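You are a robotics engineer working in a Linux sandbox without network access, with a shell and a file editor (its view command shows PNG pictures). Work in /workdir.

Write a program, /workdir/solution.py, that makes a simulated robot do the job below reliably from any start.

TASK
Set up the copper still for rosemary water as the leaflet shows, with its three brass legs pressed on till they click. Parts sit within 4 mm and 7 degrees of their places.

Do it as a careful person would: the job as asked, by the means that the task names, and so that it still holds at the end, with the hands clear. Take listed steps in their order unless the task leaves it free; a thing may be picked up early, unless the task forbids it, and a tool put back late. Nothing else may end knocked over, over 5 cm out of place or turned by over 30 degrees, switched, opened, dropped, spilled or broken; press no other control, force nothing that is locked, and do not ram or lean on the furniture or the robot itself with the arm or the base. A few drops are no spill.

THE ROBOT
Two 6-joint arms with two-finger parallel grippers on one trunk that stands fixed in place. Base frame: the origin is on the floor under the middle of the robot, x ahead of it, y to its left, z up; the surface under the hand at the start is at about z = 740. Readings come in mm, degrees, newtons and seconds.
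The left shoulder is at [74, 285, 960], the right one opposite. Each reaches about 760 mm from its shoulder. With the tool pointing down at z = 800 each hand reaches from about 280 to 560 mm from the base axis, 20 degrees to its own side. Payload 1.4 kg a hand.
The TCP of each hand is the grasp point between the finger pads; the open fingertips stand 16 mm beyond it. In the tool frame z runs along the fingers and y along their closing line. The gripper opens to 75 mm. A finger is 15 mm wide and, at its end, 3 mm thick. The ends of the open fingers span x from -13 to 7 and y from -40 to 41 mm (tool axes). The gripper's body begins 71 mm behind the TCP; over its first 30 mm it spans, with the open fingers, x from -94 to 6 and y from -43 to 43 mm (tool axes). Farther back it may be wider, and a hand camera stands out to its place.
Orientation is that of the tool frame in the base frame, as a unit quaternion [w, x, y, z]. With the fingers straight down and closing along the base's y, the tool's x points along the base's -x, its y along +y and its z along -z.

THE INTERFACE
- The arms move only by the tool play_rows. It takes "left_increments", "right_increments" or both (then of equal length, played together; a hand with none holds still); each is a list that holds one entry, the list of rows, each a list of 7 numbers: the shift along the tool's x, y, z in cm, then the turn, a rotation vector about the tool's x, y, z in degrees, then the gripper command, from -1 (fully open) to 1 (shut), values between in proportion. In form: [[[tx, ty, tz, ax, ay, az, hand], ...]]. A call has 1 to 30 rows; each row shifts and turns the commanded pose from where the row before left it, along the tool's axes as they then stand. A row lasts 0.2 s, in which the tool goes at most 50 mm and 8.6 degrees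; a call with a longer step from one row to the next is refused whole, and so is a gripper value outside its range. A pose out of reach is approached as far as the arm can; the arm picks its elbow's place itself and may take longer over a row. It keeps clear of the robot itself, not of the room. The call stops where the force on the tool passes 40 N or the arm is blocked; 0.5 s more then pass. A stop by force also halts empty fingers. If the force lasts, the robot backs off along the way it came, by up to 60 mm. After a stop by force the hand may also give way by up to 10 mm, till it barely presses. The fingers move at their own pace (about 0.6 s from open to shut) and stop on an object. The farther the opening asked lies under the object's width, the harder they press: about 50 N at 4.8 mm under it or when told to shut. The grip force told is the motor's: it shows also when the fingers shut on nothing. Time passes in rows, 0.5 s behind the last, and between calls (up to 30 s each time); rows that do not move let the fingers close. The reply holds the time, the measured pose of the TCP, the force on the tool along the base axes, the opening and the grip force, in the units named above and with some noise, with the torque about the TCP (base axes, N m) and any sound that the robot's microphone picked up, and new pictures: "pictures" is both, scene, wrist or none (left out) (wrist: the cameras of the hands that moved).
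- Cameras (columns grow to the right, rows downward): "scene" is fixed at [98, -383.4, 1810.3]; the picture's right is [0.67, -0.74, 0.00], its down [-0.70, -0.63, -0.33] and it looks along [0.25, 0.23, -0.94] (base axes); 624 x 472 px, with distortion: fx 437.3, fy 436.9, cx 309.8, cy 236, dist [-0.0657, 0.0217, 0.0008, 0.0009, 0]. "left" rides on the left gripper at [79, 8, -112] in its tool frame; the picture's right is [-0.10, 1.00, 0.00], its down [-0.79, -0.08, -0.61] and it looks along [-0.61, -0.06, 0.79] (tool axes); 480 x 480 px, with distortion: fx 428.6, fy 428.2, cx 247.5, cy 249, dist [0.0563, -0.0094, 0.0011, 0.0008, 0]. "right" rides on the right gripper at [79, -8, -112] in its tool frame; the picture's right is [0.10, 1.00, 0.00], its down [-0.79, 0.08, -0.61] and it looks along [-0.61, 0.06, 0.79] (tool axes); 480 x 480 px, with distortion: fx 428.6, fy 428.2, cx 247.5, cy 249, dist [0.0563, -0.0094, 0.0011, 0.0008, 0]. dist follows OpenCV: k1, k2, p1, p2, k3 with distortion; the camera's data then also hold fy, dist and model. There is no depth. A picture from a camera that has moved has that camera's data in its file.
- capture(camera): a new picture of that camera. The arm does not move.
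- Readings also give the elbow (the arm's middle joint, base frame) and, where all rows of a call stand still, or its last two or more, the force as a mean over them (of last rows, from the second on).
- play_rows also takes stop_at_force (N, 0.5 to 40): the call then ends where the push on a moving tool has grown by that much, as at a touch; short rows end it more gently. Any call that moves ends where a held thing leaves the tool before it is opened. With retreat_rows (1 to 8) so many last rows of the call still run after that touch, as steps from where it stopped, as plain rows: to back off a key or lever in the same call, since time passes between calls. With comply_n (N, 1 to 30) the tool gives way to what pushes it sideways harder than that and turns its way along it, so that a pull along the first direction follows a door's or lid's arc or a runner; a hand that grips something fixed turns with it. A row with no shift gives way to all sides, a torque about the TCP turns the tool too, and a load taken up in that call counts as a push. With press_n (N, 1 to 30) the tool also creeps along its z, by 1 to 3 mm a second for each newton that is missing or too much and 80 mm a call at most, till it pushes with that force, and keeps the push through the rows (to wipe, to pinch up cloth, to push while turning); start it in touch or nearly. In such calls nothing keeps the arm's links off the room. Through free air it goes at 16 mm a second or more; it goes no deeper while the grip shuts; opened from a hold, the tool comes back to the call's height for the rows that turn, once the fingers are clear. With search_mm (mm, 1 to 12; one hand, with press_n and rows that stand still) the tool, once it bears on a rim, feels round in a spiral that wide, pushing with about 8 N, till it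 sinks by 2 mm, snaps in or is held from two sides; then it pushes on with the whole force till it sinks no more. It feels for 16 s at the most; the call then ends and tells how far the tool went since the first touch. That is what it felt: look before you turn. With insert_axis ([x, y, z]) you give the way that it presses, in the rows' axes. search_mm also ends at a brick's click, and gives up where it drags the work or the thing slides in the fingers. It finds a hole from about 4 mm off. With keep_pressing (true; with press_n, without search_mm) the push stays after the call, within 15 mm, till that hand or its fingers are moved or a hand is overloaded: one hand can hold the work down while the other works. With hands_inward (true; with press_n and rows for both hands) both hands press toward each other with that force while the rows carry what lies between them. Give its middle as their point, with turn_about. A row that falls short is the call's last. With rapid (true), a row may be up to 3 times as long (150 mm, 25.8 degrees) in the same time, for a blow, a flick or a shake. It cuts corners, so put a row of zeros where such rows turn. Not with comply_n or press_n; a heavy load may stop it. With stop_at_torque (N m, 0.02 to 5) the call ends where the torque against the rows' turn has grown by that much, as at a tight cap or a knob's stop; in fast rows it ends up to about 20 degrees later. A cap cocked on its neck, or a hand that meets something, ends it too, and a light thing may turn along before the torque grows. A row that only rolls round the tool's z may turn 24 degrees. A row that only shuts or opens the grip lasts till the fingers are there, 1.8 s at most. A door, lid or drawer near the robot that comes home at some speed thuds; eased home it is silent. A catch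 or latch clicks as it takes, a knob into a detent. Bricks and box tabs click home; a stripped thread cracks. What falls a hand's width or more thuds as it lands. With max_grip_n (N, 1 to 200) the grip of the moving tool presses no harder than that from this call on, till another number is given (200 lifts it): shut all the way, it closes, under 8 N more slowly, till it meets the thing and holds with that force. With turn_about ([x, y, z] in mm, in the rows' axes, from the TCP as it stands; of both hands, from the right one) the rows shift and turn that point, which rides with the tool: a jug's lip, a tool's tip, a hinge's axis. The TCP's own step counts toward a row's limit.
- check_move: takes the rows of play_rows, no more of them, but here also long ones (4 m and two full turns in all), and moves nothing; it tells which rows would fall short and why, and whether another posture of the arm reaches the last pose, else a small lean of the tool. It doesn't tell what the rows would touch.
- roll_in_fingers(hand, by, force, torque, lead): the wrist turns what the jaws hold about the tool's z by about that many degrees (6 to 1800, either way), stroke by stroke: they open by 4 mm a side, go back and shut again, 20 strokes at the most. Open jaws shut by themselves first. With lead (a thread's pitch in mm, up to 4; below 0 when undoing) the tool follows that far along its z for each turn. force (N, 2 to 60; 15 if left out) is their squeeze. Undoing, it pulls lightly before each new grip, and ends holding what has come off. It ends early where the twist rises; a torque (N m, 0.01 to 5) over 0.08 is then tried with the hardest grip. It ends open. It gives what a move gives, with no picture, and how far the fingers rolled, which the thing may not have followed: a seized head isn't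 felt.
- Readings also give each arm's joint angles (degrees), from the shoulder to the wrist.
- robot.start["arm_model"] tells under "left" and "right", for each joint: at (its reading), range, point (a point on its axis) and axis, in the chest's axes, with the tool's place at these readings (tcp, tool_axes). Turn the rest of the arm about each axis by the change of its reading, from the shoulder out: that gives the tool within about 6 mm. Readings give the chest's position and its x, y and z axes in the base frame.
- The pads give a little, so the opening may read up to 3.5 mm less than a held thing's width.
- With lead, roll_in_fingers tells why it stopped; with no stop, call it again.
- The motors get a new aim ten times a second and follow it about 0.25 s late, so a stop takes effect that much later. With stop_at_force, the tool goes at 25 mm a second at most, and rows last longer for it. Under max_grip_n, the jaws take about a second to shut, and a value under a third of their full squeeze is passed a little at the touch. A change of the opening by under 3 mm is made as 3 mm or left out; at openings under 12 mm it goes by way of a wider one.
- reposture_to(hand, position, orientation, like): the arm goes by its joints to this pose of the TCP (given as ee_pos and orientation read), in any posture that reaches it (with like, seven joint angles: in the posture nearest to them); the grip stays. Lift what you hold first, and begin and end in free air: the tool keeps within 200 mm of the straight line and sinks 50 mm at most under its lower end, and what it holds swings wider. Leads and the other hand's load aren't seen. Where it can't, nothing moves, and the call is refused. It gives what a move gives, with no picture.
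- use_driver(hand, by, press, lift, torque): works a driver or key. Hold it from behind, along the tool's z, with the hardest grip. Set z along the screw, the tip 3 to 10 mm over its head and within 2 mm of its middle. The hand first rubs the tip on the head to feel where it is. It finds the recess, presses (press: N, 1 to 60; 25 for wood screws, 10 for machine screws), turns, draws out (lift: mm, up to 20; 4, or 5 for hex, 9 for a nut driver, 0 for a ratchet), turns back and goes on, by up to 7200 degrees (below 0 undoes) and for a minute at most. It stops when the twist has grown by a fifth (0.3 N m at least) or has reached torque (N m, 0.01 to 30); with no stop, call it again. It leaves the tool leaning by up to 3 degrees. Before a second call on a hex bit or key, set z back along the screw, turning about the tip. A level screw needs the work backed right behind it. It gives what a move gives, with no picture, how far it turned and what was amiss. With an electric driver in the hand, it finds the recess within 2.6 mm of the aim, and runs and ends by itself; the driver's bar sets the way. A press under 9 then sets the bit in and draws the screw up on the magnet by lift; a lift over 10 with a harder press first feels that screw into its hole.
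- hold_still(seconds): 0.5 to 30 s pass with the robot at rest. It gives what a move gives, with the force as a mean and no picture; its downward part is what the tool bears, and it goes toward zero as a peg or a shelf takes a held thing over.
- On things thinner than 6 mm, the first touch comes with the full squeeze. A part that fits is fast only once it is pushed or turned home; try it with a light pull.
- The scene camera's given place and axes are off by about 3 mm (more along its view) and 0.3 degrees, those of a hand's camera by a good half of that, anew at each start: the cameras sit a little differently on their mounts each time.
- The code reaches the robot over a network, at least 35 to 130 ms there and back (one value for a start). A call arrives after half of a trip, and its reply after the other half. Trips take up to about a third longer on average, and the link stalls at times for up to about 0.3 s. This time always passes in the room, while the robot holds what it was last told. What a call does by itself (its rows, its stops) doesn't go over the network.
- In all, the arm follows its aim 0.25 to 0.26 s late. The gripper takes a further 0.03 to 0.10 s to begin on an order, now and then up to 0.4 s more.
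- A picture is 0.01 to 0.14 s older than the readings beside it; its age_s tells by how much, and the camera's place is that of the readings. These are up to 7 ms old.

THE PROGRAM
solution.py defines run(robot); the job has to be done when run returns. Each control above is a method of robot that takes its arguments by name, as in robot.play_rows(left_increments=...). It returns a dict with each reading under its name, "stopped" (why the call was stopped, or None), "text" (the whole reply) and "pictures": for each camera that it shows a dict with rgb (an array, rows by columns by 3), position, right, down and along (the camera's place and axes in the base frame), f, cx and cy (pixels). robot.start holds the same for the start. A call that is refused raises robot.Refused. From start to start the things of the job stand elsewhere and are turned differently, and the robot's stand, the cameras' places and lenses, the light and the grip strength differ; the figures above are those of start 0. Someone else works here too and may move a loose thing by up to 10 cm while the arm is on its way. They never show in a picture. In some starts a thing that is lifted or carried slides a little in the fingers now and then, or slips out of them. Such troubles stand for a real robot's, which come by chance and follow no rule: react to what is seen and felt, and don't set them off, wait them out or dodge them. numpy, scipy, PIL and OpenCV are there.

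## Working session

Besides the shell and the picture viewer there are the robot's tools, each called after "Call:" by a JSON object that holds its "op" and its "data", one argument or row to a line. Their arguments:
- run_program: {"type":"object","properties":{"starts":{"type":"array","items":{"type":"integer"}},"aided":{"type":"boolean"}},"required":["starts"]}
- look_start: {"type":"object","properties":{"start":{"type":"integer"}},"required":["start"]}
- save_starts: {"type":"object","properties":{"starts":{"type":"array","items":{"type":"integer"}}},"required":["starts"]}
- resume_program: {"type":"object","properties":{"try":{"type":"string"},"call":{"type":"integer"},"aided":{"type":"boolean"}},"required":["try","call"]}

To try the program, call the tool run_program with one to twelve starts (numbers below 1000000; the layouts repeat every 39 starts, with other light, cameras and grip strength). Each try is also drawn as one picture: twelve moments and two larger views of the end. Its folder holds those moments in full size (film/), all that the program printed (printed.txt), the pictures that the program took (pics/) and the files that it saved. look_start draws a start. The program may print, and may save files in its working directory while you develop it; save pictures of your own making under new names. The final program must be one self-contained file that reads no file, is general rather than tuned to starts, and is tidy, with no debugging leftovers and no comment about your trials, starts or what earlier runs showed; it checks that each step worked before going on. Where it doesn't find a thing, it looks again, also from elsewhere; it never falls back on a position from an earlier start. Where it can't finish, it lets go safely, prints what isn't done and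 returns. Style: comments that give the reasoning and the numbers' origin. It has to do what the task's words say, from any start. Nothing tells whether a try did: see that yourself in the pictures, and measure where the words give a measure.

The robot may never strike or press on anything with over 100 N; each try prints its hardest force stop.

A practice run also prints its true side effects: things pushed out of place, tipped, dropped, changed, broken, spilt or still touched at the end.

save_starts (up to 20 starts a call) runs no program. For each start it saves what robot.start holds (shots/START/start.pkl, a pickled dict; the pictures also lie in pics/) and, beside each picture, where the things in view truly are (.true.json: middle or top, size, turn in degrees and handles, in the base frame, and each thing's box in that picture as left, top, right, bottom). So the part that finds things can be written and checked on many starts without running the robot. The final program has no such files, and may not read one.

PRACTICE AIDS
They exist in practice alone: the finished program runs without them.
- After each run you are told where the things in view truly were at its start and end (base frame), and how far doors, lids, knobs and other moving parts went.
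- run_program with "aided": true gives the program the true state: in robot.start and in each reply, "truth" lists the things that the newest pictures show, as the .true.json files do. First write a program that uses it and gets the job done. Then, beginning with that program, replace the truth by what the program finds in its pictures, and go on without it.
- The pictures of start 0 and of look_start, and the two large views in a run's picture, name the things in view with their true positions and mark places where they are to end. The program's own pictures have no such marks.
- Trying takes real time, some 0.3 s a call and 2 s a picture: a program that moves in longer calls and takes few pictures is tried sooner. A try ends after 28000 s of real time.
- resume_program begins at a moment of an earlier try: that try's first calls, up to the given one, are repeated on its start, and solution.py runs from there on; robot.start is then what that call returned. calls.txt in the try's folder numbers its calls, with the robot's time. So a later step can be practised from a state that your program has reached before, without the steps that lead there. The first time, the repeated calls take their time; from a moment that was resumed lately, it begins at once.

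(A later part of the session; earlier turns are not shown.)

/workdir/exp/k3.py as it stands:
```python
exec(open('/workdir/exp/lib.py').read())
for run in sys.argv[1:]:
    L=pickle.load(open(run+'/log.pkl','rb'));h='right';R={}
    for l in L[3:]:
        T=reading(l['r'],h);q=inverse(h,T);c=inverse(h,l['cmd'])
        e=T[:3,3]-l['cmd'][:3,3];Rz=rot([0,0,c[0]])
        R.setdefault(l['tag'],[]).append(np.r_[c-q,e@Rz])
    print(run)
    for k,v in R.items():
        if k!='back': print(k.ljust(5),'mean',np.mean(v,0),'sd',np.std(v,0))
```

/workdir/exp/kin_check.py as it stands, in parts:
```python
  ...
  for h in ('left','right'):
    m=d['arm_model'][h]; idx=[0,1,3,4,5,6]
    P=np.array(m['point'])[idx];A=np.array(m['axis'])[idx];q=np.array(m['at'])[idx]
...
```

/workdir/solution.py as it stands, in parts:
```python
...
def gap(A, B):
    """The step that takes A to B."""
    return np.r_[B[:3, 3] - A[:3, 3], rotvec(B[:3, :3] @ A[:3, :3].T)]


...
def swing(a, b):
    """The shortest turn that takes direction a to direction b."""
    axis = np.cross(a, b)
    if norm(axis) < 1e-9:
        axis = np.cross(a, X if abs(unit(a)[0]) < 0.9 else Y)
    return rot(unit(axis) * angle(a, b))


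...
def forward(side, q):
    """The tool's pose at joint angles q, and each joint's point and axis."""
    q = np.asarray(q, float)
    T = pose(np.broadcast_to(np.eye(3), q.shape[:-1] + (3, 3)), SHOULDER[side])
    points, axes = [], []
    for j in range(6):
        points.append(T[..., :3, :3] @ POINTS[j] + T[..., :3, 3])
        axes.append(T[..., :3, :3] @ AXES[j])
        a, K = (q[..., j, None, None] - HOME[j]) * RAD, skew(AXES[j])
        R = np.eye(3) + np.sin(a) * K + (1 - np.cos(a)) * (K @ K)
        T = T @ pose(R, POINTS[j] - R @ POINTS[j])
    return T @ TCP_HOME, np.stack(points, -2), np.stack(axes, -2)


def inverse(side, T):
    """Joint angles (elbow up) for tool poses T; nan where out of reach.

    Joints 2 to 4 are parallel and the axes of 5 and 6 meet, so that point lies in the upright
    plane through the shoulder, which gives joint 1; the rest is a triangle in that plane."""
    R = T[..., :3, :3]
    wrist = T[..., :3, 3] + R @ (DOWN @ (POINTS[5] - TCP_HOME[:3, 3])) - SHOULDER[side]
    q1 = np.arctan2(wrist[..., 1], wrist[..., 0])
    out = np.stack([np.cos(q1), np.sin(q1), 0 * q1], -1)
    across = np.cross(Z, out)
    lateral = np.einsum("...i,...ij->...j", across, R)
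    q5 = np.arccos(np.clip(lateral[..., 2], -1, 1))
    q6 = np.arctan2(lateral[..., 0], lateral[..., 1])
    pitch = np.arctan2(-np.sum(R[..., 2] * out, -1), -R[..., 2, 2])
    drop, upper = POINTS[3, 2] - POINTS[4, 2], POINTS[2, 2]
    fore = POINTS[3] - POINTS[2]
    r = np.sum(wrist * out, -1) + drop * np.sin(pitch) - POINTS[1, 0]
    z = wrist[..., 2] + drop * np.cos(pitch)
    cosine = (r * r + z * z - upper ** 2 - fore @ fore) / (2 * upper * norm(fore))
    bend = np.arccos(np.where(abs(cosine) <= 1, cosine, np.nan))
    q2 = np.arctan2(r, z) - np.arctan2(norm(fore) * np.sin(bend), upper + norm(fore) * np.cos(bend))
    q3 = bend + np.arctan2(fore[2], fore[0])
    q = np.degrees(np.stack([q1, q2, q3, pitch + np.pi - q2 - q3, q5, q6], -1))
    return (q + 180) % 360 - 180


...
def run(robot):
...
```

Call:
{"op": "run_program", "data": {
  "starts": [15,22],
  "aided": true
}}

```text
start 15: the program ran to its end; ended at 301 s after 125 calls; force stops 0; side effects: none; picture: runs/010_start15/film.png
truly, at the start (base frame, mm): still plinth middle [493.0, -40.0, 764.0], turned -90.0 degrees; copper boiler middle [553.0, 182.0, 783.0], turned -90.0 degrees; red seal middle [438.0, 185.0, 753.0], turned -90.0 degrees; copper column middle [574.0, 353.0, 779.0], turned -179.0 degrees; herb basket middle [346.0, 192.0, 780.0], turned -90.0 degrees; red seal middle [393.0, 290.0, 753.0], turned 164.0 degrees; copper dome middle [490.0, 315.0, 779.0], turned 164.0 degrees; blue bottle middle [323.0, -221.0, 775.0], turned -180.0 degrees; drip cone middle [334.0, -468.0, 756.0], turned -66.0 degrees; cooler cradle middle [589.0, -277.0, 756.0], turned -92.0 degrees; copper cooler middle [616.0, -426.0, 778.0], turned 158.0 degrees; copper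 coil middle [541.0, -470.0, 787.0], turned 176.0 degrees; arched pipe middle [353.0, -40.0, 785.0], turned -90.0 degrees; dial thermometer middle [484.0, -403.0, 763.0], turned 156.0 degrees; brass leg middle [433.0, -230.0, 798.0], turned -90.0 degrees; brass leg middle [433.0, -276.0, 798.0], turned -90.0 degrees
truly, at the end (base frame, mm): still plinth middle [493.0, -40.0, 764.0], turned -90.0 degrees; copper boiler middle [553.0, 182.0, 783.0], turned -90.0 degrees; red seal middle [438.0, 185.0, 753.0], turned -90.0 degrees; copper column middle [574.0, 353.0, 779.0], turned -179.0 degrees; herb basket middle [346.0, 192.0, 780.0], turned -90.0 degrees; red seal middle [393.0, 290.0, 753.0], turned 164.0 degrees; copper dome middle [490.0, 315.0, 779.0], turned 164.0 degrees; blue bottle middle [323.0, -221.0, 775.0], turned -180.0 degrees; drip cone middle [334.0, -468.0, 756.0], turned -66.0 degrees; cooler cradle middle [589.0, -277.0, 756.0], turned -92.0 degrees; copper cooler middle [616.0, -426.0, 778.0], turned 158.0 degrees; copper coil middle [541.0, -470.0, 787.0], turned 176.0 degrees; arched pipe middle [353.0, -40.0, 785.0], turned -90.0 degrees; dial thermometer middle [484.0, -403.0, 763.0], turned 156.0 degrees; brass leg middle [433.0, -230.0, 798.0], turned -90.0 degrees; brass leg middle [433.0, -276.0, 798.0], turned -90.0 degrees

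start 22: the program ran to its end; ended at 300 s after 125 calls; force stops 0; side effects: none; picture: runs/010_start22/film.png
truly, at the start (base frame, mm): still plinth middle [393.0, -90.0, 764.0], turned -90.0 degrees; copper boiler middle [453.0, 132.0, 783.0], turned -90.0 degrees; red seal middle [338.0, 135.0, 753.0], turned -90.0 degrees; copper column middle [490.0, 300.0, 779.0], turned 156.0 degrees; herb basket middle [246.0, 142.0, 780.0], turned -90.0 degrees; red seal middle [256.0, 282.0, 753.0], turned -99.0 degrees; copper dome middle [389.0, 238.0, 779.0], turned -152.0 degrees; blue bottle middle [207.0, -129.0, 775.0], turned 116.0 degrees; drip cone middle [304.0, -444.0, 764.0], turned -131.0 degrees; cooler cradle middle [450.0, -322.0, 756.0], turned -90.0 degrees; copper cooler middle [481.0, -464.0, 778.0], turned 131.0 degrees; copper coil middle [223.0, -516.0, 787.0], turned -97.0 degrees; arched pipe middle [253.0, -90.0, 785.0], turned -90.0 degrees; dial thermometer middle [345.0, -523.0, 755.0], turned 81.0 degrees; brass leg middle [333.0, -280.0, 798.0], turned -90.0 degrees; brass leg middle [333.0, -326.0, 798.0], turned -90.0 degrees
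truly, at the end (base frame, mm): still plinth middle [393.0, -90.0, 764.0], turned -90.0 degrees; copper boiler middle [453.0, 132.0, 783.0], turned -90.0 degrees; red seal middle [338.0, 135.0, 753.0], turned -90.0 degrees; copper column middle [490.0, 300.0, 779.0], turned 156.0 degrees; herb basket middle [246.0, 142.0, 780.0], turned -90.0 degrees; red seal middle [256.0, 282.0, 753.0], turned -99.0 degrees; copper dome middle [389.0, 238.0, 779.0], turned -152.0 degrees; blue bottle middle [207.0, -129.0, 775.0], turned 116.0 degrees; cooler cradle middle [450.0, -322.0, 756.0], turned -90.0 degrees; arched pipe middle [253.0, -90.0, 785.0], turned -90.0 degrees; brass leg middle [333.0, -280.0, 798.0], turned -90.0 degrees; brass leg middle [333.0, -326.0, 798.0], turned -90.0 degrees; still kit board middle [358.0, -90.0, 754.0], turned -90.0 degrees; still leaflet middle [677.0, -154.0, 873.0], turned -95.0 degrees
```

```bash
cd /workdir; python3 exp/k3.py runs/010*
```

```text
runs/010_start15
d8    mean [ 0.   -0.18  0.16 -0.27 -0.05  0.15 -0.51 -0.29 -0.82] sd [0.06 0.14 0.26 0.27 0.1  0.09 0.66 0.4  0.79]
d16   mean [-0.04 -0.    0.02 -0.24 -0.1   0.19 -0.89 -0.15 -0.17] sd [0.09 0.14 0.2  0.24 0.09 0.07 0.91 0.67 1.34]
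d28   mean [-0.09 -0.07 -0.08 -0.19 -0.07  0.03 -1.35  0.49 -1.19] sd [0.07 0.06 0.15 0.17 0.09 0.08 0.46 0.4  0.76]
d16b  mean [-0.11 -0.27  0.33 -0.4  -0.18  0.05 -0.24  0.36 -0.75] sd [0.06 0.09 0.19 0.2  0.11 0.12 0.38 0.43 0.57]
d12s  mean [-0.2  -0.19  0.04 -0.21 -0.15 -0.08 -0.95  1.23 -1.47] sd [0.05 0.12 0.16 0.14 0.11 0.11 0.83 0.65 0.64]
z2    mean [-0.21  0.38  0.5  -0.67 -0.3  -0.12  0.49  0.93  4.84] sd [0.16 0.15 0.18 0.18 0.19 0.11 0.51 1.02 1.3 ]
z5    mean [-0.2   0.45  0.4  -0.63 -0.11 -0.08  0.22  1.3   4.87] sd [0.07 0.17 0.18 0.18 0.13 0.16 0.62 0.88 1.07]
z10   mean [-0.18  0.51  0.42 -0.69  0.02 -0.15  0.17  1.58  5.37] sd [0.09 0.17 0.15 0.14 0.15 0.17 0.42 0.6  0.95]
a2    mean [-0.46  0.78 -0.31  0.42  0.38 -0.66  1.15  5.26  4.8 ] sd [0.11 0.18 0.4  0.29 0.14 0.17 0.92 0.8  0.9 ]
a5    mean [-0.35  0.86 -0.57  0.5   0.57 -0.59  0.18  4.91  4.05] sd [0.04 0.18 0.29 0.29 0.12 0.15 0.51 0.24 0.45]
runs/010_start22
d8    mean [-0.14 -0.19  0.01 -0.14 -0.15  0.03 -0.84  0.4  -1.18] sd [0.09 0.2  0.23 0.23 0.11 0.16 0.78 0.49 0.76]
d16   mean [-0.    0.09 -0.24 -0.22  0.01  0.11 -2.26 -0.05 -0.93] sd [0.04 0.15 0.21 0.16 0.1  0.09 1.07 0.35 0.74]
d28   mean [-0.06  0.09 -0.15 -0.17 -0.12  0.05 -1.49 -0.05 -0.42] sd [0.1  0.16 0.22 0.17 0.11 0.15 0.85 0.54 0.59]
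d16b  mean [-0.01  0.11 -0.25 -0.25 -0.06  0.19 -2.41 -0.27 -0.91] sd [0.11 0.15 0.22 0.17 0.09 0.11 1.01 0.66 0.76]
d12s  mean [-0.12  0.22 -0.19 -0.44 -0.09 -0.02 -2.64  0.47 -0.17] sd [0.11 0.13 0.23 0.31 0.11 0.14 0.84 0.65 0.8 ]
z2    mean [-0.15  1.07  0.13 -0.7  -0.35 -0.13 -0.54 -0.03  5.99] sd [0.11 0.21 0.27 0.23 0.16 0.13 0.88 0.61 0.54]
z5    mean [-0.14  0.95  0.33 -0.91 -0.19 -0.15 -0.4   0.42  6.04] sd [0.06 0.15 0.21 0.2  0.17 0.12 0.45 0.81 0.59]
z10   mean [-0.2   0.97  0.43 -1.01 -0.15 -0.26 -0.21  0.98  6.54] sd [0.06 0.1  0.16 0.2  0.16 0.18 0.32 0.57 0.54]
a2    mean [-0.35  1.13 -0.93  0.16  0.66 -0.47 -3.31  4.33  1.89] sd [0.08 0.16 0.15 0.16 0.13 0.15 0.64 0.59 0.93]
a5    mean [-0.26  1.02 -0.99  0.34  0.61 -0.44 -3.07  3.68  1.18] sd [0.1  0.12 0.13 0.14 0.12 0.11 0.43 0.45 0.61]
```

```bash
cd /workdir && cat > src/a_kin.py <<'E'
import functools
import itertools

import cv2
import numpy as np
from scipy.linalg import block_diag
from scipy.sparse.csgraph import dijkstra
from scipy.spatial import ConvexHull, cKDTree
from scipy.spatial.transform import Rotation

# ----------------------------------------------------------------------------------------------
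# Poses are 4x4 matrices (mm) and angles are degrees. A "step" is a shift and a rotation vector
# in a pose's own axes, as in the robot's rows.
# ----------------------------------------------------------------------------------------------
X, Y, Z = np.eye(3)
RAD = np.pi / 180
DOWN = np.diag([-1.0, 1, -1])       # the tool with its fingers down, closing along the base's y


def norm(v):
    return np.sqrt(np.sum(np.square(v), -1))


def unit(v):
    return v / np.maximum(norm(v), 1e-9)[..., None]


def angle(a, b):
    return np.degrees(np.arccos(np.clip(np.sum(unit(a) * unit(b), -1), -1, 1)))


def skew(v):
    return np.array([[0, -v[2], v[1]], [v[2], 0, -v[0]], [-v[1], v[0], 0]])


def rot(vector):
    return Rotation.from_rotvec(vector, degrees=True).as_matrix()


def about(axis, degrees):
    a, K = np.asarray(degrees, float)[..., None, None] * RAD, skew(axis)
    return np.eye(3) + np.sin(a) * K + (1 - np.cos(a)) * (K @ K)


def swing(a, b):
    """The shortest turn that takes direction a to direction b."""
    axis = np.cross(a, b)
    if norm(axis) < 1e-9:
        axis = np.cross(a, X if abs(unit(a)[0]) < 0.9 else Y)
    return rot(unit(axis) * angle(a, b))


def pose(R=np.eye(3), p=(0, 0, 0)):
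    R, p = np.asarray(R, float), np.asarray(p, float)
    T = np.zeros(np.broadcast_shapes(R.shape[:-2], p.shape[:-1]) + (4, 4))
    T[..., :3, :3], T[..., :3, 3], T[..., 3, 3] = R, p, 1
    return T


def inv(T):
    R = np.swapaxes(T[..., :3, :3], -1, -2)
    return pose(R, -(R @ T[..., :3, 3:])[..., 0])


def apply(T, points):
    return np.asarray(points, float) @ np.swapaxes(T[..., :3, :3], -1, -2) + (
        T[:3, 3] if T.ndim == 2 else T[..., None, :3, 3])


def shifted(T, by):
    return pose(T[..., :3, :3], T[..., :3, 3] + by)


def stepped(T, step):
    return T @ pose(rot(step[..., 3:]), step[..., :3])


def gap(A, B):
    """The step that takes A to B."""
    T = inv(A) @ B
    return np.concatenate([T[..., :3, 3], Rotation.from_matrix(T[..., :3, :3]).as_rotvec(degrees=True)], -1)


def adjoint(T):
    """Turns a small step of T into the same motion as a step of the frame that T is given in."""
    R = T[:3, :3]
    return np.block([[R, skew(T[:3, 3]) @ R * RAD], [np.zeros((3, 3)), R]])


def heading(v):
    return np.degrees(np.arctan2(v[..., 1], v[..., 0]))


def direction(azimuth, elevation=0.0):
    a, e = np.broadcast_arrays(np.multiply(azimuth, RAD), np.multiply(elevation, RAD))
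    return np.stack([np.cos(a) * np.cos(e), np.sin(a) * np.cos(e), np.sin(e)], -1)


def grid(*axes):
    """All combinations of the values, one flat array for each axis."""
    return [a.ravel() for a in np.meshgrid(*axes, indexing="ij")]


# ----------------------------------------------------------------------------------------------
# The arm, from its shoulder. These figures are robot.start["arm_model"] turned to the readings
# HOME. The two arms are alike but for the sense of joints 1, 5 and 6; the code counts as the
# right arm does, and leaves out the idle third entry of the readings.
# ----------------------------------------------------------------------------------------------
HOME = np.array([0.0, 0, 90, 90, 90, 0])
POINTS = np.array([[0.0, 0, 0], [20, 0, 0], [20, 0, 264], [265, 0, 324], [265, 0, 250], [265, 0, 250]])
AXES = np.array([Z, Y, Y, Y, -X, -Z])
TCP_HOME = pose(DOWN, [221, 0, 83.7])
SHOULDER = {"left": pose(p=[60, 300, 960]), "right": pose(p=[60, -300, 960])}
LOW = np.array([-140.0, -88, 2, -88, 2, -118])
HIGH = np.array([140.0, 118, 175, 88, 178, 118])


def forward(q):
    """The tool's pose at joint angles q, and each joint's point and axis."""
    T, points, axes = pose(p=np.zeros(q.shape[:-1] + (3,))), [], []
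    for j in range(6):
        points.append(T[..., :3, :3] @ POINTS[j] + T[..., :3, 3])
        axes.append(T[..., :3, :3] @ AXES[j])
        R = about(AXES[j], q[..., j] - HOME[j])
        T = T @ pose(R, POINTS[j] - R @ POINTS[j])
    return T @ TCP_HOME, np.stack(points, -2), np.stack(axes, -2)


def twists(q):
    """Column j is the step of the shoulder's frame that moves the tool as a degree of joint j does."""
    _, points, axes = forward(q)
    return np.c_[np.cross(points, axes) * RAD, axes].T


def inverse(T):
    """Joint angles (elbow up) for tool poses T; nan where out of reach.

    Joints 2 to 4 are parallel and the axes of 5 and 6 meet, so that point lies in the upright
    plane through the shoulder, which gives joint 1; the rest is a triangle in that plane."""
    R = T[..., :3, :3]
    wrist = T[..., :3, 3] + R @ (DOWN @ (POINTS[5] - TCP_HOME[:3, 3]))
    q1 = np.arctan2(wrist[..., 1], wrist[..., 0])
    out = direction(q1 / RAD)
    lateral = np.einsum("...i,...ij->...j", np.cross(Z, out), R)
    q5 = np.arccos(np.clip(lateral[..., 2], -1, 1))
    q6 = np.arctan2(lateral[..., 0], lateral[..., 1])
    pitch = np.arctan2(-np.sum(R[..., 2] * out, -1), -R[..., 2, 2])
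    drop, upper, fore = POINTS[3, 2] - POINTS[4, 2], POINTS[2, 2], POINTS[3] - POINTS[2]
    r = np.sum(wrist * out, -1) + drop * np.sin(pitch) - POINTS[1, 0]
    z = wrist[..., 2] + drop * np.cos(pitch)
    cosine = (r * r + z * z - upper ** 2 - fore @ fore) / (2 * upper * norm(fore))
    bend = np.arccos(np.where(abs(cosine) <= 1, cosine, np.nan))
    q2 = np.arctan2(r, z) - np.arctan2(norm(fore) * np.sin(bend), upper + norm(fore) * np.cos(bend))
    q3 = bend + np.arctan2(fore[2], fore[0])
    q = np.degrees(np.stack([q1, q2, q3, pitch + np.pi - q2 - q3, q5, q6], -1))
    return (q + 180) % 360 - 180


def gravity_torques(q):
    """N m about each joint, for masses (kg) guessed from the links' sizes; only the trend matters."""
    T, points, axes = forward(q)
    torques = np.zeros(q.shape)
    for mass, at, last in ((1.5, points[..., 1:3, :].mean(-2), 1), (1.0, points[..., 2:4, :].mean(-2), 2),
                           (0.5, points[..., 3, :], 2), (0.4, points[..., 4, :], 3),
                           (0.9, points[..., 4, :] + 70 * T[..., :3, 2], 5)):
        moment = np.cross(at[..., None, :] - points, -Z) * mass * 9.81e-3
        torques += np.sum(moment * axes, -1) * (np.arange(6) <= last)
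    return torques
E
cat > src/b_shape.py <<'E'


# ----------------------------------------------------------------------------------------------
# Shapes: turned pieces and convex blocks. They give the edges seen from a point (to be matched
# with a picture), what a ray hits (to tell what is hidden) and distances (to keep clear).
# ----------------------------------------------------------------------------------------------
MAT, TABLE, WOOD, COPPER, BRASS, RED, BLUE, STEEL, BLACK, WHITE, HERB, OTHER = range(12)


class Lathe:
    """A profile of (radius, height[, material]) corners turned about the z axis of `at`.

    It runs outward along the foot, up the outside and inward over the top. A material holds
    from its corner on. A plain piece shows no edge but its silhouette."""

    def __init__(self, *corners, at=np.eye(4), plain=False):
        self.at, self.plain = at, plain
        self.rz = np.array([c[:2] for c in corners], float)
        materials = [corners[0][2]]
        for corner in corners[1:-1]:
            materials.append(corner[2] if len(corner) > 2 else materials[-1])
        self.material = np.array(materials)


def rod(start, end, radius, material):
    along = np.subtract(end, start)
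    return Lathe((0, 0, material), (radius, 0), (radius, norm(along)), (0, norm(along)),
                 at=pose(swing(Z, along), start), plain=True)


class Hull:
    def __init__(self, corners, material):
        self.corners, self.material = np.array(corners, float), material
        self.planes = np.unique(ConvexHull(self.corners).equations.round(6), axis=0)


class Box(Hull):
    """With a `rounding` (the radius of its edges) a box shows its silhouette as edges."""

    def __init__(self, low, high, material=OTHER, rounding=0.0):
        self.low, self.high, self.rounding = np.array(low, float), np.array(high, float), rounding
        super().__init__(list(itertools.product(*zip(self.low + rounding / 4, self.high - rounding / 4))), material)


class Shape:
    SPACING = 1.5       # mm between edge samples: about 4 px at the fingers

    def __init__(self, *pieces):
        self.hulls = [p for p in pieces if isinstance(p, Hull)]
        self.lathes = [p for p in pieces if isinstance(p, Lathe)]
        strips = [(p.at[:3, 3], p.at[:3, 2], p.rz[i], p.rz[i + 1], p.material[i])
                  for p in self.lathes for i in range(len(p.material))]
        self.origin, self.axis, self.start, self.end, self.material = map(np.array, zip(*strips))
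        self.length = norm(self.end - self.start)
        self.normal = unit(self.end - self.start)[:, ::-1] * [1, -1]
        rows = [row for piece in self.lathes for row in self._circles(piece)]
        rows += [row for box in self.hulls if getattr(box, "rounding", 0) for row in self._box_edges(box)]
        self.points, self.tangents, self.face_a, self.face_b, self.sharp, self.rounding = map(
            np.concatenate, zip(*rows))
        counts = (self.length / self.SPACING).round().astype(int) * (self.normal[:, 0] > 0.05)
        self.limb_strip = np.repeat(np.arange(len(counts)), counts)
        self.limb_share = np.concatenate([(np.arange(n) + 0.5) / max(n, 1) for n in counts])
        corners = np.concatenate([self.points] + [hull.corners for hull in self.hulls])
        self.low, self.high = corners.min(0), corners.max(0)
        self.centre = (self.low + self.high) / 2
        self.radius = norm(corners - self.centre).max() + 1

    def _circles(self, piece):
        """Points on the circle of each corner, with the faces that meet there."""
        normals = unit(np.diff(piece.rz, axis=0))[:, ::-1] * [1, -1]
        closed = np.allclose(piece.rz[0], piece.rz[-1])
        for i, (r, z) in enumerate(piece.rz[:-1] if closed else piece.rz):
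            if r < 0.5:
                continue
            a, b = (i - 1, i) if closed else (max(i - 1, 0), min(i, len(normals) - 1))
            sharp = not piece.plain and (
                a == b or normals[a] @ normals[b] < 0.85 or piece.material[a] != piece.material[b])
            turn = np.linspace(0, 360, max(16, int(2 * np.pi * r / self.SPACING)), endpoint=False)
            out, up = direction(turn) @ piece.at[:3, :3].T, piece.at[:3, 2]
            yield (piece.at[:3, 3] + r * out + z * up, np.cross(up, out), normals[a, 0] * out + normals[a, 1] * up,
                   normals[b, 0] * out + normals[b, 1] * up, np.full(len(out), sharp), np.zeros(len(out)))

    def _box_edges(self, box):
        ends = np.array([box.low + box.rounding, box.high - box.rounding])
        for (k, i, j), a, b in itertools.product(((0, 1, 2), (1, 2, 0), (2, 0, 1)), (0, 1), (0, 1)):
            count = int((box.high - box.low)[k] / 3 / self.SPACING + 0.25)
            points, ones = np.zeros((count, 3)), np.ones((count, 1))
            points[:, k] = np.linspace(*ends[:, k], count + 2)[1:-1]
            points[:, i], points[:, j] = ends[a, i], ends[b, j]
            yield (points, ones * np.eye(3)[k], ones * (2 * a - 1) * np.eye(3)[i], ones * (2 * b - 1) * np.eye(3)[j],
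                   np.full(count, False), np.full(count, box.rounding))

    def edges(self, eye):
        """Points, tangents and whether each is an edge as seen from `eye` (nothing hidden yet)."""
        sight = eye - self.points
        front_a, front_b = np.sum(self.face_a * sight, 1) > 0, np.sum(self.face_b * sight, 1) > 0
        rim = unit(np.cross(self.tangents, sight))
        rim *= (self.rounding * np.sign(np.sum(rim * (self.face_a + self.face_b), 1)))[:, None]
        points, tangents = [self.points + rim], [self.tangents]
        active = [(front_a != front_b) | self.sharp & front_a]
        # A cone's silhouette is the pair of its lines along which the normal is square to the sight.
        i = self.limb_strip
        axis, (nr, nz), run = self.axis[i], self.normal[i].T, (self.end - self.start)[i]
        r, z = (self.start[i] + self.limb_share[:, None] * run).T
        height = np.sum((eye - self.origin[i]) * axis, 1)
        toward = eye - self.origin[i] - height[:, None] * axis
        cosine = (r - nz * (height - z) / nr) / np.maximum(norm(toward), 1e-6)
        sine = np.sqrt(np.clip(1 - cosine ** 2, 0, 1))
        for sign in (-1, 1):
            out = cosine[:, None] * unit(toward) + sign * sine[:, None] * np.cross(axis, unit(toward))
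            points.append(self.origin[i] + r[:, None] * out + z[:, None] * axis)
            tangents.append(unit(run[:, :1] * out + run[:, 1:] * axis))
            active.append(sine > 0)
        return np.concatenate(points), np.concatenate(tangents), np.concatenate(active)

    def hit(self, eye, rays):
        """Distance to, and material of, the first surface along each unit ray from `eye`."""
        distance, material = np.full(len(rays), np.inf), np.full(len(rays), OTHER)
        offset = self.centre - eye
        near = np.flatnonzero(offset @ offset - np.maximum(rays @ offset, 0) ** 2 < self.radius ** 2)
        if not len(near):
            return distance, material
        rays = rays[near]
        with np.errstate(all="ignore"):
            # On a strip nr * r = k - nz * z; squared, this is a quadratic along the ray.
            (nr, nz), e = self.normal.T, eye - self.origin
            ez, dz = np.sum(e * self.axis, 1), rays @ self.axis.T
            dd, ed, ee = 1 - dz * dz, rays @ e.T - ez * dz, np.sum(e * e, 1) - ez * ez
            k = np.sum(self.normal * self.start, 1) - nz * ez
            a, b, c = nr * nr * dd - (nz * dz) ** 2, nr * nr * ed + k * nz * dz, nr * nr * ee - k * k
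            t = (-b - np.sign(nr) * np.sqrt(np.where(nr == 0, 0, b * b - a * c))) / a
            r, z = np.sqrt(ee + t * (2 * ed + t * dd)) - self.start[:, 0], ez + t * dz - self.start[:, 1]
            along = z * nr - r * nz
            t = np.where((t > 0) & (along >= 0) & (along <= self.length) & (abs(r * nr + z * nz) < 0.02), t, np.inf)
            best, kind = t.min(1), self.material[t.argmin(1)]
            for hull in self.hulls:
                slope = hull.planes[:, :3] @ rays.T
                t = -(hull.planes @ np.r_[eye, 1])[:, None] / slope
                enter, leave = np.where(slope < 0, t, -np.inf).max(0), np.where(slope >= 0, t, np.inf).min(0)
                first = (enter < leave) & (enter > 0) & (enter < best)
                best, kind = np.where(first, enter, best), np.where(first, hull.material, kind)
        distance[near], material[near] = best, kind
        return distance, material

    def distance(self, points, reach):
        """How far each point lies outside (negative: inside); `reach` stands for anything farther."""
        result = np.full(len(points), float(reach))
        near = np.flatnonzero(np.all((points > self.low - reach) & (points < self.high + reach), 1))
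        if not len(near):
            return result
        p = points[near]
        z = p @ self.axis.T - np.sum(self.origin * self.axis, 1)
        square = np.sum(p * p, 1)[:, None] - 2 * p @ self.origin.T + np.sum(self.origin ** 2, 1)
        r, z = np.sqrt(np.maximum(square - z * z, 0)) - self.start[:, 0], z - self.start[:, 1]
        (nr, nz), rows = self.normal.T, np.arange(len(p))
        along, out = z * nr - r * nz, r * nr + z * nz
        beyond = along - np.clip(along, 0, self.length)
        nearest = (out * out + 1.01 * beyond * beyond).argmin(1)
        out, beyond = out[rows, nearest], beyond[rows, nearest]
        best = np.hypot(out, beyond) * np.where(out < -abs(beyond), -1, 1)
        for hull in self.hulls:
            best = np.minimum(best, (hull.planes[:, :3] @ p.T + hull.planes[:, 3:]).max(0))
        result[near] = np.minimum(best, reach)
        return result


def trace(scene, rays):
    """Distance, material and index of the first of the (shape, pose) along each ray from the origin."""
    distance, material, index = np.full(len(rays), np.inf), np.full(len(rays), OTHER), np.full(len(rays), -1)
    for k, (shape, T) in enumerate(scene):
        d, m = shape.hit(-T[:3, 3] @ T[:3, :3], rays @ T[:3, :3])
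        first = d < distance
        distance[first], material[first], index[first] = d[first], m[first], k
    return distance, material, index


def distance_to(scene, points, reach):
    flat, best = points.reshape(-1, 3), np.full(points.size // 3, float(reach))
    low, high = flat.min(0), flat.max(0)
    for shape, T in scene:
        centre = apply(T, shape.centre)
        if norm(centre - np.clip(centre, low, high)) < shape.radius + reach:
            best = np.minimum(best, shape.distance((flat - T[:3, 3]) @ T[:3, :3], reach))
    return best.reshape(points.shape[:-1])


# The hand in the tool's frame, after the task's figures and triangulation in the cameras' pictures.
# Sections of a finger: z, x of its back edge, x of its front edge, thickness.
FINGER = np.array([[15, -5, 5.5, 2.6], [10, -12, 6, 3.3], [-7, -26, 6.5, 6.2], [-20, -37, 7, 10.6],
                   [-45, -60, 7, 21], [-62, -94, 7, 26]])


@functools.lru_cache(maxsize=None)
def hand_shape(opening):
    """Fingers and the plate that they run on come first: they are what the hand's camera sees."""
    half = opening / 2
    fingers = [Hull([(x, sign * (half + y), z) for z, back, front, thick in FINGER[i:i + 2]
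                     for x in (back, front) for y in (0, thick)], BLACK)
               for sign in (-1, 1) for i in range(len(FINGER) - 1)]
    wide = max(45, half + 26)
    return Shape(*fingers, Box((-94, -wide, -88), (7, wide, -61), BLACK), Box((-98, -15, -115), (-70, 15, -88), BLACK),
                 Box((64, -22, -134), (102, 22, -98), BLACK), rod((-44, 0, -200), (-44, 0, -88), 30, BLACK),
                 rod((-20, 0, -118), (70, 0, -118), 9, BLACK))


@functools.lru_cache(maxsize=None)
def hand_balls(opening):
    """Rows of x, y, z, radius that fill the hand, the finer the nearer the fingertips."""
    balls = []
    for z in (13.7, 10, 5, -1, -8, -17, -28, -41, -54):
        back, front, thick = (np.interp(-z, -FINGER[:, 0], FINGER[:, k]) for k in (1, 2, 3))
        for x in np.linspace(back + thick / 2, front - thick / 2, 3 if z > 10 else 4):
            balls += [(x, sign * (opening + thick) / 2, z, thick / 2) for sign in (-1, 1)]
    wide = max(45, opening / 2 + 26) - 13
    balls += [(x, y, -74, 15) for x in np.linspace(-81, -6, 4) for y in np.linspace(-wide, wide, 5)]
    balls += [(-44, 0, z, 33) for z in (-110, -140, -170)] + [(-84, 0, -102, 18)]
    balls += [(x, 0, -118, 12) for x in (0, 20, 40, 60)] + [(83, y, -116, 21) for y in (-7, 7)]
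    return np.array(balls)


def link_balls(points, axes):
    """Balls along upper arm, forearm and wrist, and on the motor of joint 5, which sticks out."""
    centres = [points[..., j, :] * (1 - t) + points[..., j + 1, :] * t
               for j, shares in ((1, (0.5, 0.75, 1)), (2, (0.2, 0.4, 0.6, 0.8, 1)), (3, (0.5,))) for t in shares]
    centres.append(points[..., 4, :] - 58 * axes[..., 4, :])
    return np.stack(centres, -2), np.array([45, 45, 55, 55, 50, 45, 42, 42, 38, 40])
E
cat > src/d_pic.py <<'E'


# ----------------------------------------------------------------------------------------------
# Pictures
# ----------------------------------------------------------------------------------------------
# Mean and spread of (log brightness, log red/green, log green/blue) of each material, taken
# relative to the grey gripper in the same picture, which removes exposure and colour cast.
COLOURS = np.array([
    [0.95, -0.14, -0.03, 0.40, 0.04, 0.05],     # mat
    [1.35, 0.05, 0.15, 0.35, 0.04, 0.06],       # table
    [0.50, 0.26, 0.22, 0.40, 0.07, 0.09],       # wood
    [0.60, 0.65, 0.70, 0.70, 0.25, 0.30],       # copper
    [0.50, 0.14, 1.20, 0.60, 0.10, 0.40],       # brass
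    [0.60, 0.95, 0.00, 0.50, 0.20, 0.12],       # red
    [0.30, -0.50, -0.85, 0.50, 0.20, 0.25],     # blue
    [0.90, 0.00, 0.00, 0.60, 0.06, 0.08],       # steel
    [-0.40, 0.00, 0.00, 0.40, 0.06, 0.07],      # black
    [1.50, -0.03, -0.04, 0.35, 0.04, 0.05],     # white
    [0.30, -0.35, 0.35, 0.60, 0.12, 0.20]])     # herb


def colour_features(rgb):
    r, g, b = np.moveaxis(np.log(rgb + 4), -1, 0)      # the 4 keeps the grain of dark pixels small
    return np.stack([np.log(rgb.mean(-1) + 4), r - g, g - b], -1)


def colour_bin(colour):
    """Index into the table of likenesses; the bins are finest near grey, where materials crowd."""
    light = np.clip(colour[..., 0] * 6 + 12.5, 0, 31).astype(np.int32)
    hue = np.clip(np.arcsinh(colour[..., 1:] * 10) * 7 + 28.5, 0, 55).astype(np.int32)
    return (light * 56 + hue[..., 0]) * 56 + hue[..., 1]


@functools.lru_cache(maxsize=None)
def likeness_table():
    """For each material and colour bin how well they fit: 1 for the material that fits best."""
    hues = np.sinh((np.arange(56) - 28) / 7) / 10
    colours = np.stack(grid((np.arange(32) - 12) / 6, hues, hues), -1)
    fits = np.array([(1 + np.sum(((colours - row[:3]) / row[3:]) ** 2, -1) / 5) ** -4 / np.sqrt(row[3:].prod())
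                     for row in COLOURS])
    return np.sqrt(np.concatenate([fits / fits.max(0), np.ones_like(fits[:1])])).astype(np.float32)


def sample(image, uv):
    flat = np.ascontiguousarray(uv.reshape(len(uv), -1, 2), np.float32)
    out = cv2.remap(image, flat, None, cv2.INTER_LINEAR, borderMode=cv2.BORDER_REPLICATE)
    return out.reshape(uv.shape[:-1] + image.shape[2:])


class Lens:
    def __init__(self, data):
        self.focal = np.array([data["f"], data.get("fy", data["f"])], float)
        self.middle = np.array([data["cx"], data["cy"]], float) - 0.5
        self.dist = np.array(data.get("dist", np.zeros(5)), float)
        self.size = np.array(np.shape(data["rgb"])[1::-1])

    def project(self, points):
        """Pixels of points in the camera's frame (OpenCV's lens model)."""
        x, y = np.moveaxis(points[..., :2] / np.maximum(points[..., 2:], 1), -1, 0)
        k1, k2, p1, p2, k3 = self.dist
        rr = np.minimum(x * x + y * y, 2)
        gain = 1 + rr * (k1 + rr * (k2 + rr * k3))
        return np.stack([x * gain + 2 * p1 * x * y + p2 * (rr + 2 * x * x),
                         y * gain + 2 * p2 * x * y + p1 * (rr + 2 * y * y)], -1) * self.focal + self.middle

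    def rays(self, uv):
        flat = (uv - self.middle) / self.focal
        points = np.concatenate([flat, np.ones_like(flat[..., :1])], -1)
        for _ in range(2):
            points[..., :2] += (uv - self.project(points)) / self.focal
        return unit(points)


class Picture(Lens):
    def __init__(self, data, mount, opening):
        super().__init__(data)
        hand = np.zeros(self.size[::-1], np.uint8)
        for hull in hand_shape(opening).hulls[:-2]:
            corners = self.project(apply(inv(mount), hull.corners))
            cv2.fillConvexPoly(hand, cv2.convexHull(corners.round().astype(np.int32)), 1)
        outside = cv2.distanceTransform(1 - hand, cv2.DIST_L2, 3)
        self.free = outside > 4 + np.arange(self.size[1])[:, None] ** 2 / 25000     # nearer is less sure
        self.rgb = cv2.GaussianBlur(np.asarray(data["rgb"], np.float32), (0, 0), 0.8)
        self.grey = colour_features(np.median(self.rgb[cv2.erode(hand, np.ones((25, 25))) > 0][::7], 0))
        self.colour = colour_features(cv2.GaussianBlur(self.rgb, (0, 0), 0.6)) - self.grey
        self.bin = colour_bin(self.colour)

    def clear(self, uv):
        inside = np.all((uv > 3) & (uv < self.size - 4), -1)
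        u, v = np.moveaxis(np.where(inside[..., None], uv + 0.5, 0).astype(int), -1, 0)
        return inside & self.free[v, u]

    def likeness(self, material, uv):
        """The fit of the colour at uv (n, ..., 2) to each row's material (n)."""
        u, v = np.moveaxis(np.clip(uv + 0.5, 0, self.size - 1).astype(int), -1, 0)
        return likeness_table()[material.reshape((-1,) + (1,) * (u.ndim - 1)), self.bin[v, u]]


class Outline:
    """The visible edges of a shape at pose T in the camera, with the materials on both sides."""

    def __init__(self, picture, shape, T, others, most=600):
        points, tangents, active = shape.edges(-T[:3, 3] @ T[:3, :3])
        source = np.flatnonzero(active)
        at = apply(T, points[source])
        uv = picture.project(at)
        keep = np.flatnonzero((at[:, 2] > 30) & picture.clear(uv))
        # Samples closer than 3 px along an edge would only repeat each other.
        stride = max(1.0, 3 * norm(apply(T, shape.centre)) / picture.focal[0] / shape.SPACING * (not shape.hulls),
                     len(keep) / most)
        keep = keep[np.arange(0, len(keep) - 0.5, stride).astype(int)]
        source, at, uv = source[keep], at[keep], uv[keep]
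        along = picture.project(at + 0.2 * tangents[source] @ T[:3, :3].T) - uv
        normal = unit(along)[:, ::-1] * [1, -1]
        rays = picture.rays(np.concatenate([uv - 1.5 * normal, uv + 1.5 * normal]))
        distance, material, index = (a.reshape(2, -1) for a in trace([(shape, T)] + others, rays))
        pixel = norm(at) / picture.focal[0]
        # An edge shows if the shape is there on one side, and the sight gets that far on one side.
        seen = np.any(index == 0, 0) & (distance.max(0) > norm(at) - 0.7 - 3 * pixel)
        seen &= ~np.any((index != 0) & (distance < norm(at) - 4), 0) & (norm(along) > 0.05 / pixel)
        seen &= shape.hit(-T[:3, 3] @ T[:3, :3], unit(at) @ T[:3, :3])[0] > norm(at) - 4
        # A faint edge (one material) right beside a plain one (two materials) would snap to that.
        strong = material[0] != material[1]
        if np.any(seen & strong):
            seen &= strong | (cKDTree(uv[seen & strong]).query(uv)[0] > 3.5)
        self.source, self.uv, self.normal = source[seen], uv[seen], normal[seen]
        self.local, self.material, self.own = points[self.source], material[:, seen], index[:, seen] == 0
        self.weight = np.where(strong[seen], 1, 0.35)

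    def __len__(self):
        return len(self.uv)

    def response(self, picture, uv, rows=slice(None)):
        """Contrast across the edges if they lay at uv (n, ..., 2), and a merit from 0 to 1.

        The merit grows with the contrast (half at a twentieth of the brightness) and with the fit
        of the colours on both sides; what lies behind the shape is less certain and counts less."""
        shape = (-1,) + (1,) * (uv.ndim - 2)
        normal = self.normal[rows].reshape(shape + (2,))
        before, after = sample(picture.rgb, uv - 0.8 * normal), sample(picture.rgb, uv + 0.8 * normal)
        contrast = norm(after - before)
        merit = picture.clear(uv) / (1 + ((0.0144 * (before + after).sum(-1) + 2.5) / (contrast + 1e-3)) ** 2)
        for k, sign in enumerate((-1, 1)):
            floor = np.where(self.own[k, rows], 0.12, 0.35).reshape(shape)
            merit = merit * (floor + (1 - floor) * picture.likeness(self.material[k, rows], uv + sign * 2 * normal))
        return contrast, merit

    def candidates(self, picture, reach):
        """Along each normal, the offsets (px) of the peaks of contrast and their merits."""
        s = np.arange(-reach, reach + 0.1, 0.7)
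        contrast, merit = self.response(picture, self.uv[:, None] + s[:, None] * self.normal[:, None])
        a, b, c = contrast[:, :-2], contrast[:, 1:-1], contrast[:, 2:]
        offset = s[1:-1] + 0.7 * np.clip(0.5 * (c - a) / np.maximum(2 * b - a - c, 1e-6), -0.5, 0.5)
        merit = ((b > a) & (b >= c)) * merit[:, 1:-1]
        order = np.argsort(-merit, 1)[:, :5]
        return np.take_along_axis(offset, order, 1), np.take_along_axis(merit, order, 1)

    def jacobian(self, picture, T):
        """Pixels along each normal for a step of the pose."""
        at = apply(T, self.local)
        flat = self.normal * picture.focal / at[:, 2:]
        shift = np.c_[flat, -np.sum(flat * at[:, :2], 1) / at[:, 2]] @ T[:3, :3]
        return np.c_[shift, np.cross(self.local, shift) * RAD]


class Sighting:
    """The pose of a shape whose edges fit a picture best, given a guess and its covariance.

    quality is the share of the edges that were found (0 to 1), information tells how sharply they
    fix the pose, and step leads from the guess to it."""
    FEWEST = 14

    def __init__(self, picture, shape, guess, cov, others):
        self.guess, self.pose, self.step, self.quality = guess, guess, np.zeros(6), 0.0
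        self.outline = Outline(picture, shape, guess, others)
        if not self.visible:
            return
        J = self.outline.jacobian(picture, guess)
        doubt = np.sqrt(np.percentile(np.sum(J @ cov * J, 1), 90))
        if doubt > 2.5:
            self._slide(picture, cov)
        # From wide to narrow, each edge is drawn to the peaks near it in proportion to their merits.
        rounds = ((10.5, (5, 3.5, 2.5)), (6.3, (2.5, 1.8, 1.2)), (3.5, (1.1, 0.8, 0.7)))
        prior = np.linalg.inv(cov)
        for reach, widths in rounds[0 if doubt > 4 else 1:]:
            if self.step.any():
                self.outline = Outline(picture, shape, self.pose, others)
            if not self.visible:
                return
            offset, merit = self.outline.candidates(picture, reach)
            # The 7th unknown: blur and glare make a silhouette look up to half a pixel fat or thin.
            J = np.c_[self.outline.jacobian(picture, self.pose), -np.diff(1.0 * self.outline.own, axis=0).T]
            x, start, P = np.zeros(7), np.r_[self.step, 0], block_diag(prior, 0.3 ** -2)
            for width in np.repeat(widths, 3):
                share = merit * np.exp(-0.5 * ((offset - (J @ x)[:, None]) / width) ** 2)
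                share /= share.sum(1, keepdims=True) + 0.1
                weight = self.outline.weight / width ** 2 / 2
                H = J.T @ ((weight * share.sum(1))[:, None] * J)
                x = np.linalg.solve(H + P, J.T @ (weight * np.sum(share * offset, 1)) - P @ start)
            self.step = self.step + x[:6]
            self.pose = stepped(guess, self.step)
        self.found = share.sum(1)
        self.quality = np.average(self.found, weights=self.outline.weight)
        self.information = H[:6, :6] - np.outer(H[6, :6], H[6, :6]) / (H[6, 6] + P[6, 6])

    @property
    def visible(self):
        return len(self.outline) >= self.FEWEST

    def _slide(self, picture, cov):
        """Shift the whole outline over the part of the picture where it may be."""
        middle = self.outline.local.mean(0)
        nudged = apply(stepped(self.guess, np.eye(6) * 0.01), middle[None])[:, 0]
        G = (picture.project(nudged) - picture.project(apply(self.guess, middle))).T / 0.01
        C = G @ cov @ G.T + np.eye(2)
        spread = np.sqrt(np.diag(C))
        shifts = np.stack(grid(*[np.arange(-3.5 * s, 3.5 * s, max(1.2, np.sqrt(spread.prod()) / 9)) for s in spread]), 1)
        odds = np.sum(shifts @ np.linalg.inv(C) * shifts, 1)
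        shifts, odds = shifts[odds < 12], odds[odds < 12]
        rows = slice(None, None, 1 + len(self.outline) // 100)
        merit = self.outline.response(picture, self.outline.uv[rows, None] + shifts, rows)[1]
        best = np.argmax(self.outline.weight[rows] @ merit * (1 - 0.01 * odds))
        self.step = cov @ G.T @ np.linalg.solve(C, shifts[best])
        self.pose = stepped(self.guess, self.step)
E
cat > src/e_belief.py <<'E'


# ----------------------------------------------------------------------------------------------
# What is known: one Kalman filter over the errors of both arms, their cameras and all things.
# The readings are off by degrees, but by a few fixed causes, which sightings of the plinth reveal.
# ----------------------------------------------------------------------------------------------
class Belief:
    def __init__(self):
        self.cov, self.members = np.zeros((0, 0)), []

    def add(self, member, spread):
        self.members.append(member)
        self.cov = block_diag(self.cov, np.diag(np.square(spread)))
        return np.arange(len(self.cov) - len(spread), len(self.cov))

    def relation(self, seen, viewer, offset=np.eye(4)):
        """The matrix from all errors to the step of `seen` against `viewer`, and its covariance."""
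        G = adjoint(inv(seen.pose @ offset)) @ (seen.jacobian() - viewer.jacobian())
        return G, G @ self.cov @ G.T + 1e-6 * np.eye(6)

    def learn(self, seen, viewer, found, information):
        """Take in that `seen` is now thought to be at `found` in the viewer's frame."""
        G, S = self.relation(seen, viewer)
        PG = self.cov @ G.T
        for _ in range(3):      # repeated, since a first correction of degrees is not quite linear
            errors = PG @ np.linalg.solve(S, gap(inv(viewer.pose) @ seen.pose, found))
            for member in self.members:
                member.absorb(errors[member.slots])
        self.cov -= PG @ np.linalg.solve(np.eye(6) + information @ S, information) @ PG.T
        self.cov = (self.cov + self.cov.T) / 2


class Frame:
    """An uncertain pose that rides on a parent frame, or stands in the room (parent None)."""

    def __init__(self, belief, parent, local, spread):
        self.belief, self.parent, self.local = belief, parent, local
        self.slots = belief.add(self, spread)

    @property
    def pose(self):
        return self.local if self.parent is None else self.parent.pose @ self.local

    def jacobian(self):
        """The step of the room's frame that moves this one as each error does."""
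        J = np.zeros((6, len(self.belief.cov))) if self.parent is None else self.parent.jacobian()
        J[:, self.slots] += adjoint(self.pose)
        return J

    def absorb(self, step):
        self.local = stepped(self.local, step)

    def doubt(self, spread, at=np.eye(4)):
        """It may have moved by about this step, counted in the frame `at` that rides on it."""
        A = adjoint(at) * spread
        self.belief.cov[np.ix_(self.slots, self.slots)] += A @ A.T

    def reset(self, parent, local, spread, at=np.eye(4)):
        self.parent, self.local = parent, local
        self.belief.cov[self.slots], self.belief.cov[:, self.slots] = 0, 0
        self.doubt(spread, at)

    def attach(self, parent):
        """From now on ride on `parent`, staying where it is."""
        F = np.eye(len(self.belief.cov))
        F[self.slots] = self.belief.relation(self, parent)[0]
        self.belief.cov = F @ self.belief.cov @ F.T
        self.parent, self.local = parent, inv(parent.pose) @ self.pose
E
```

```text
(no output)
```

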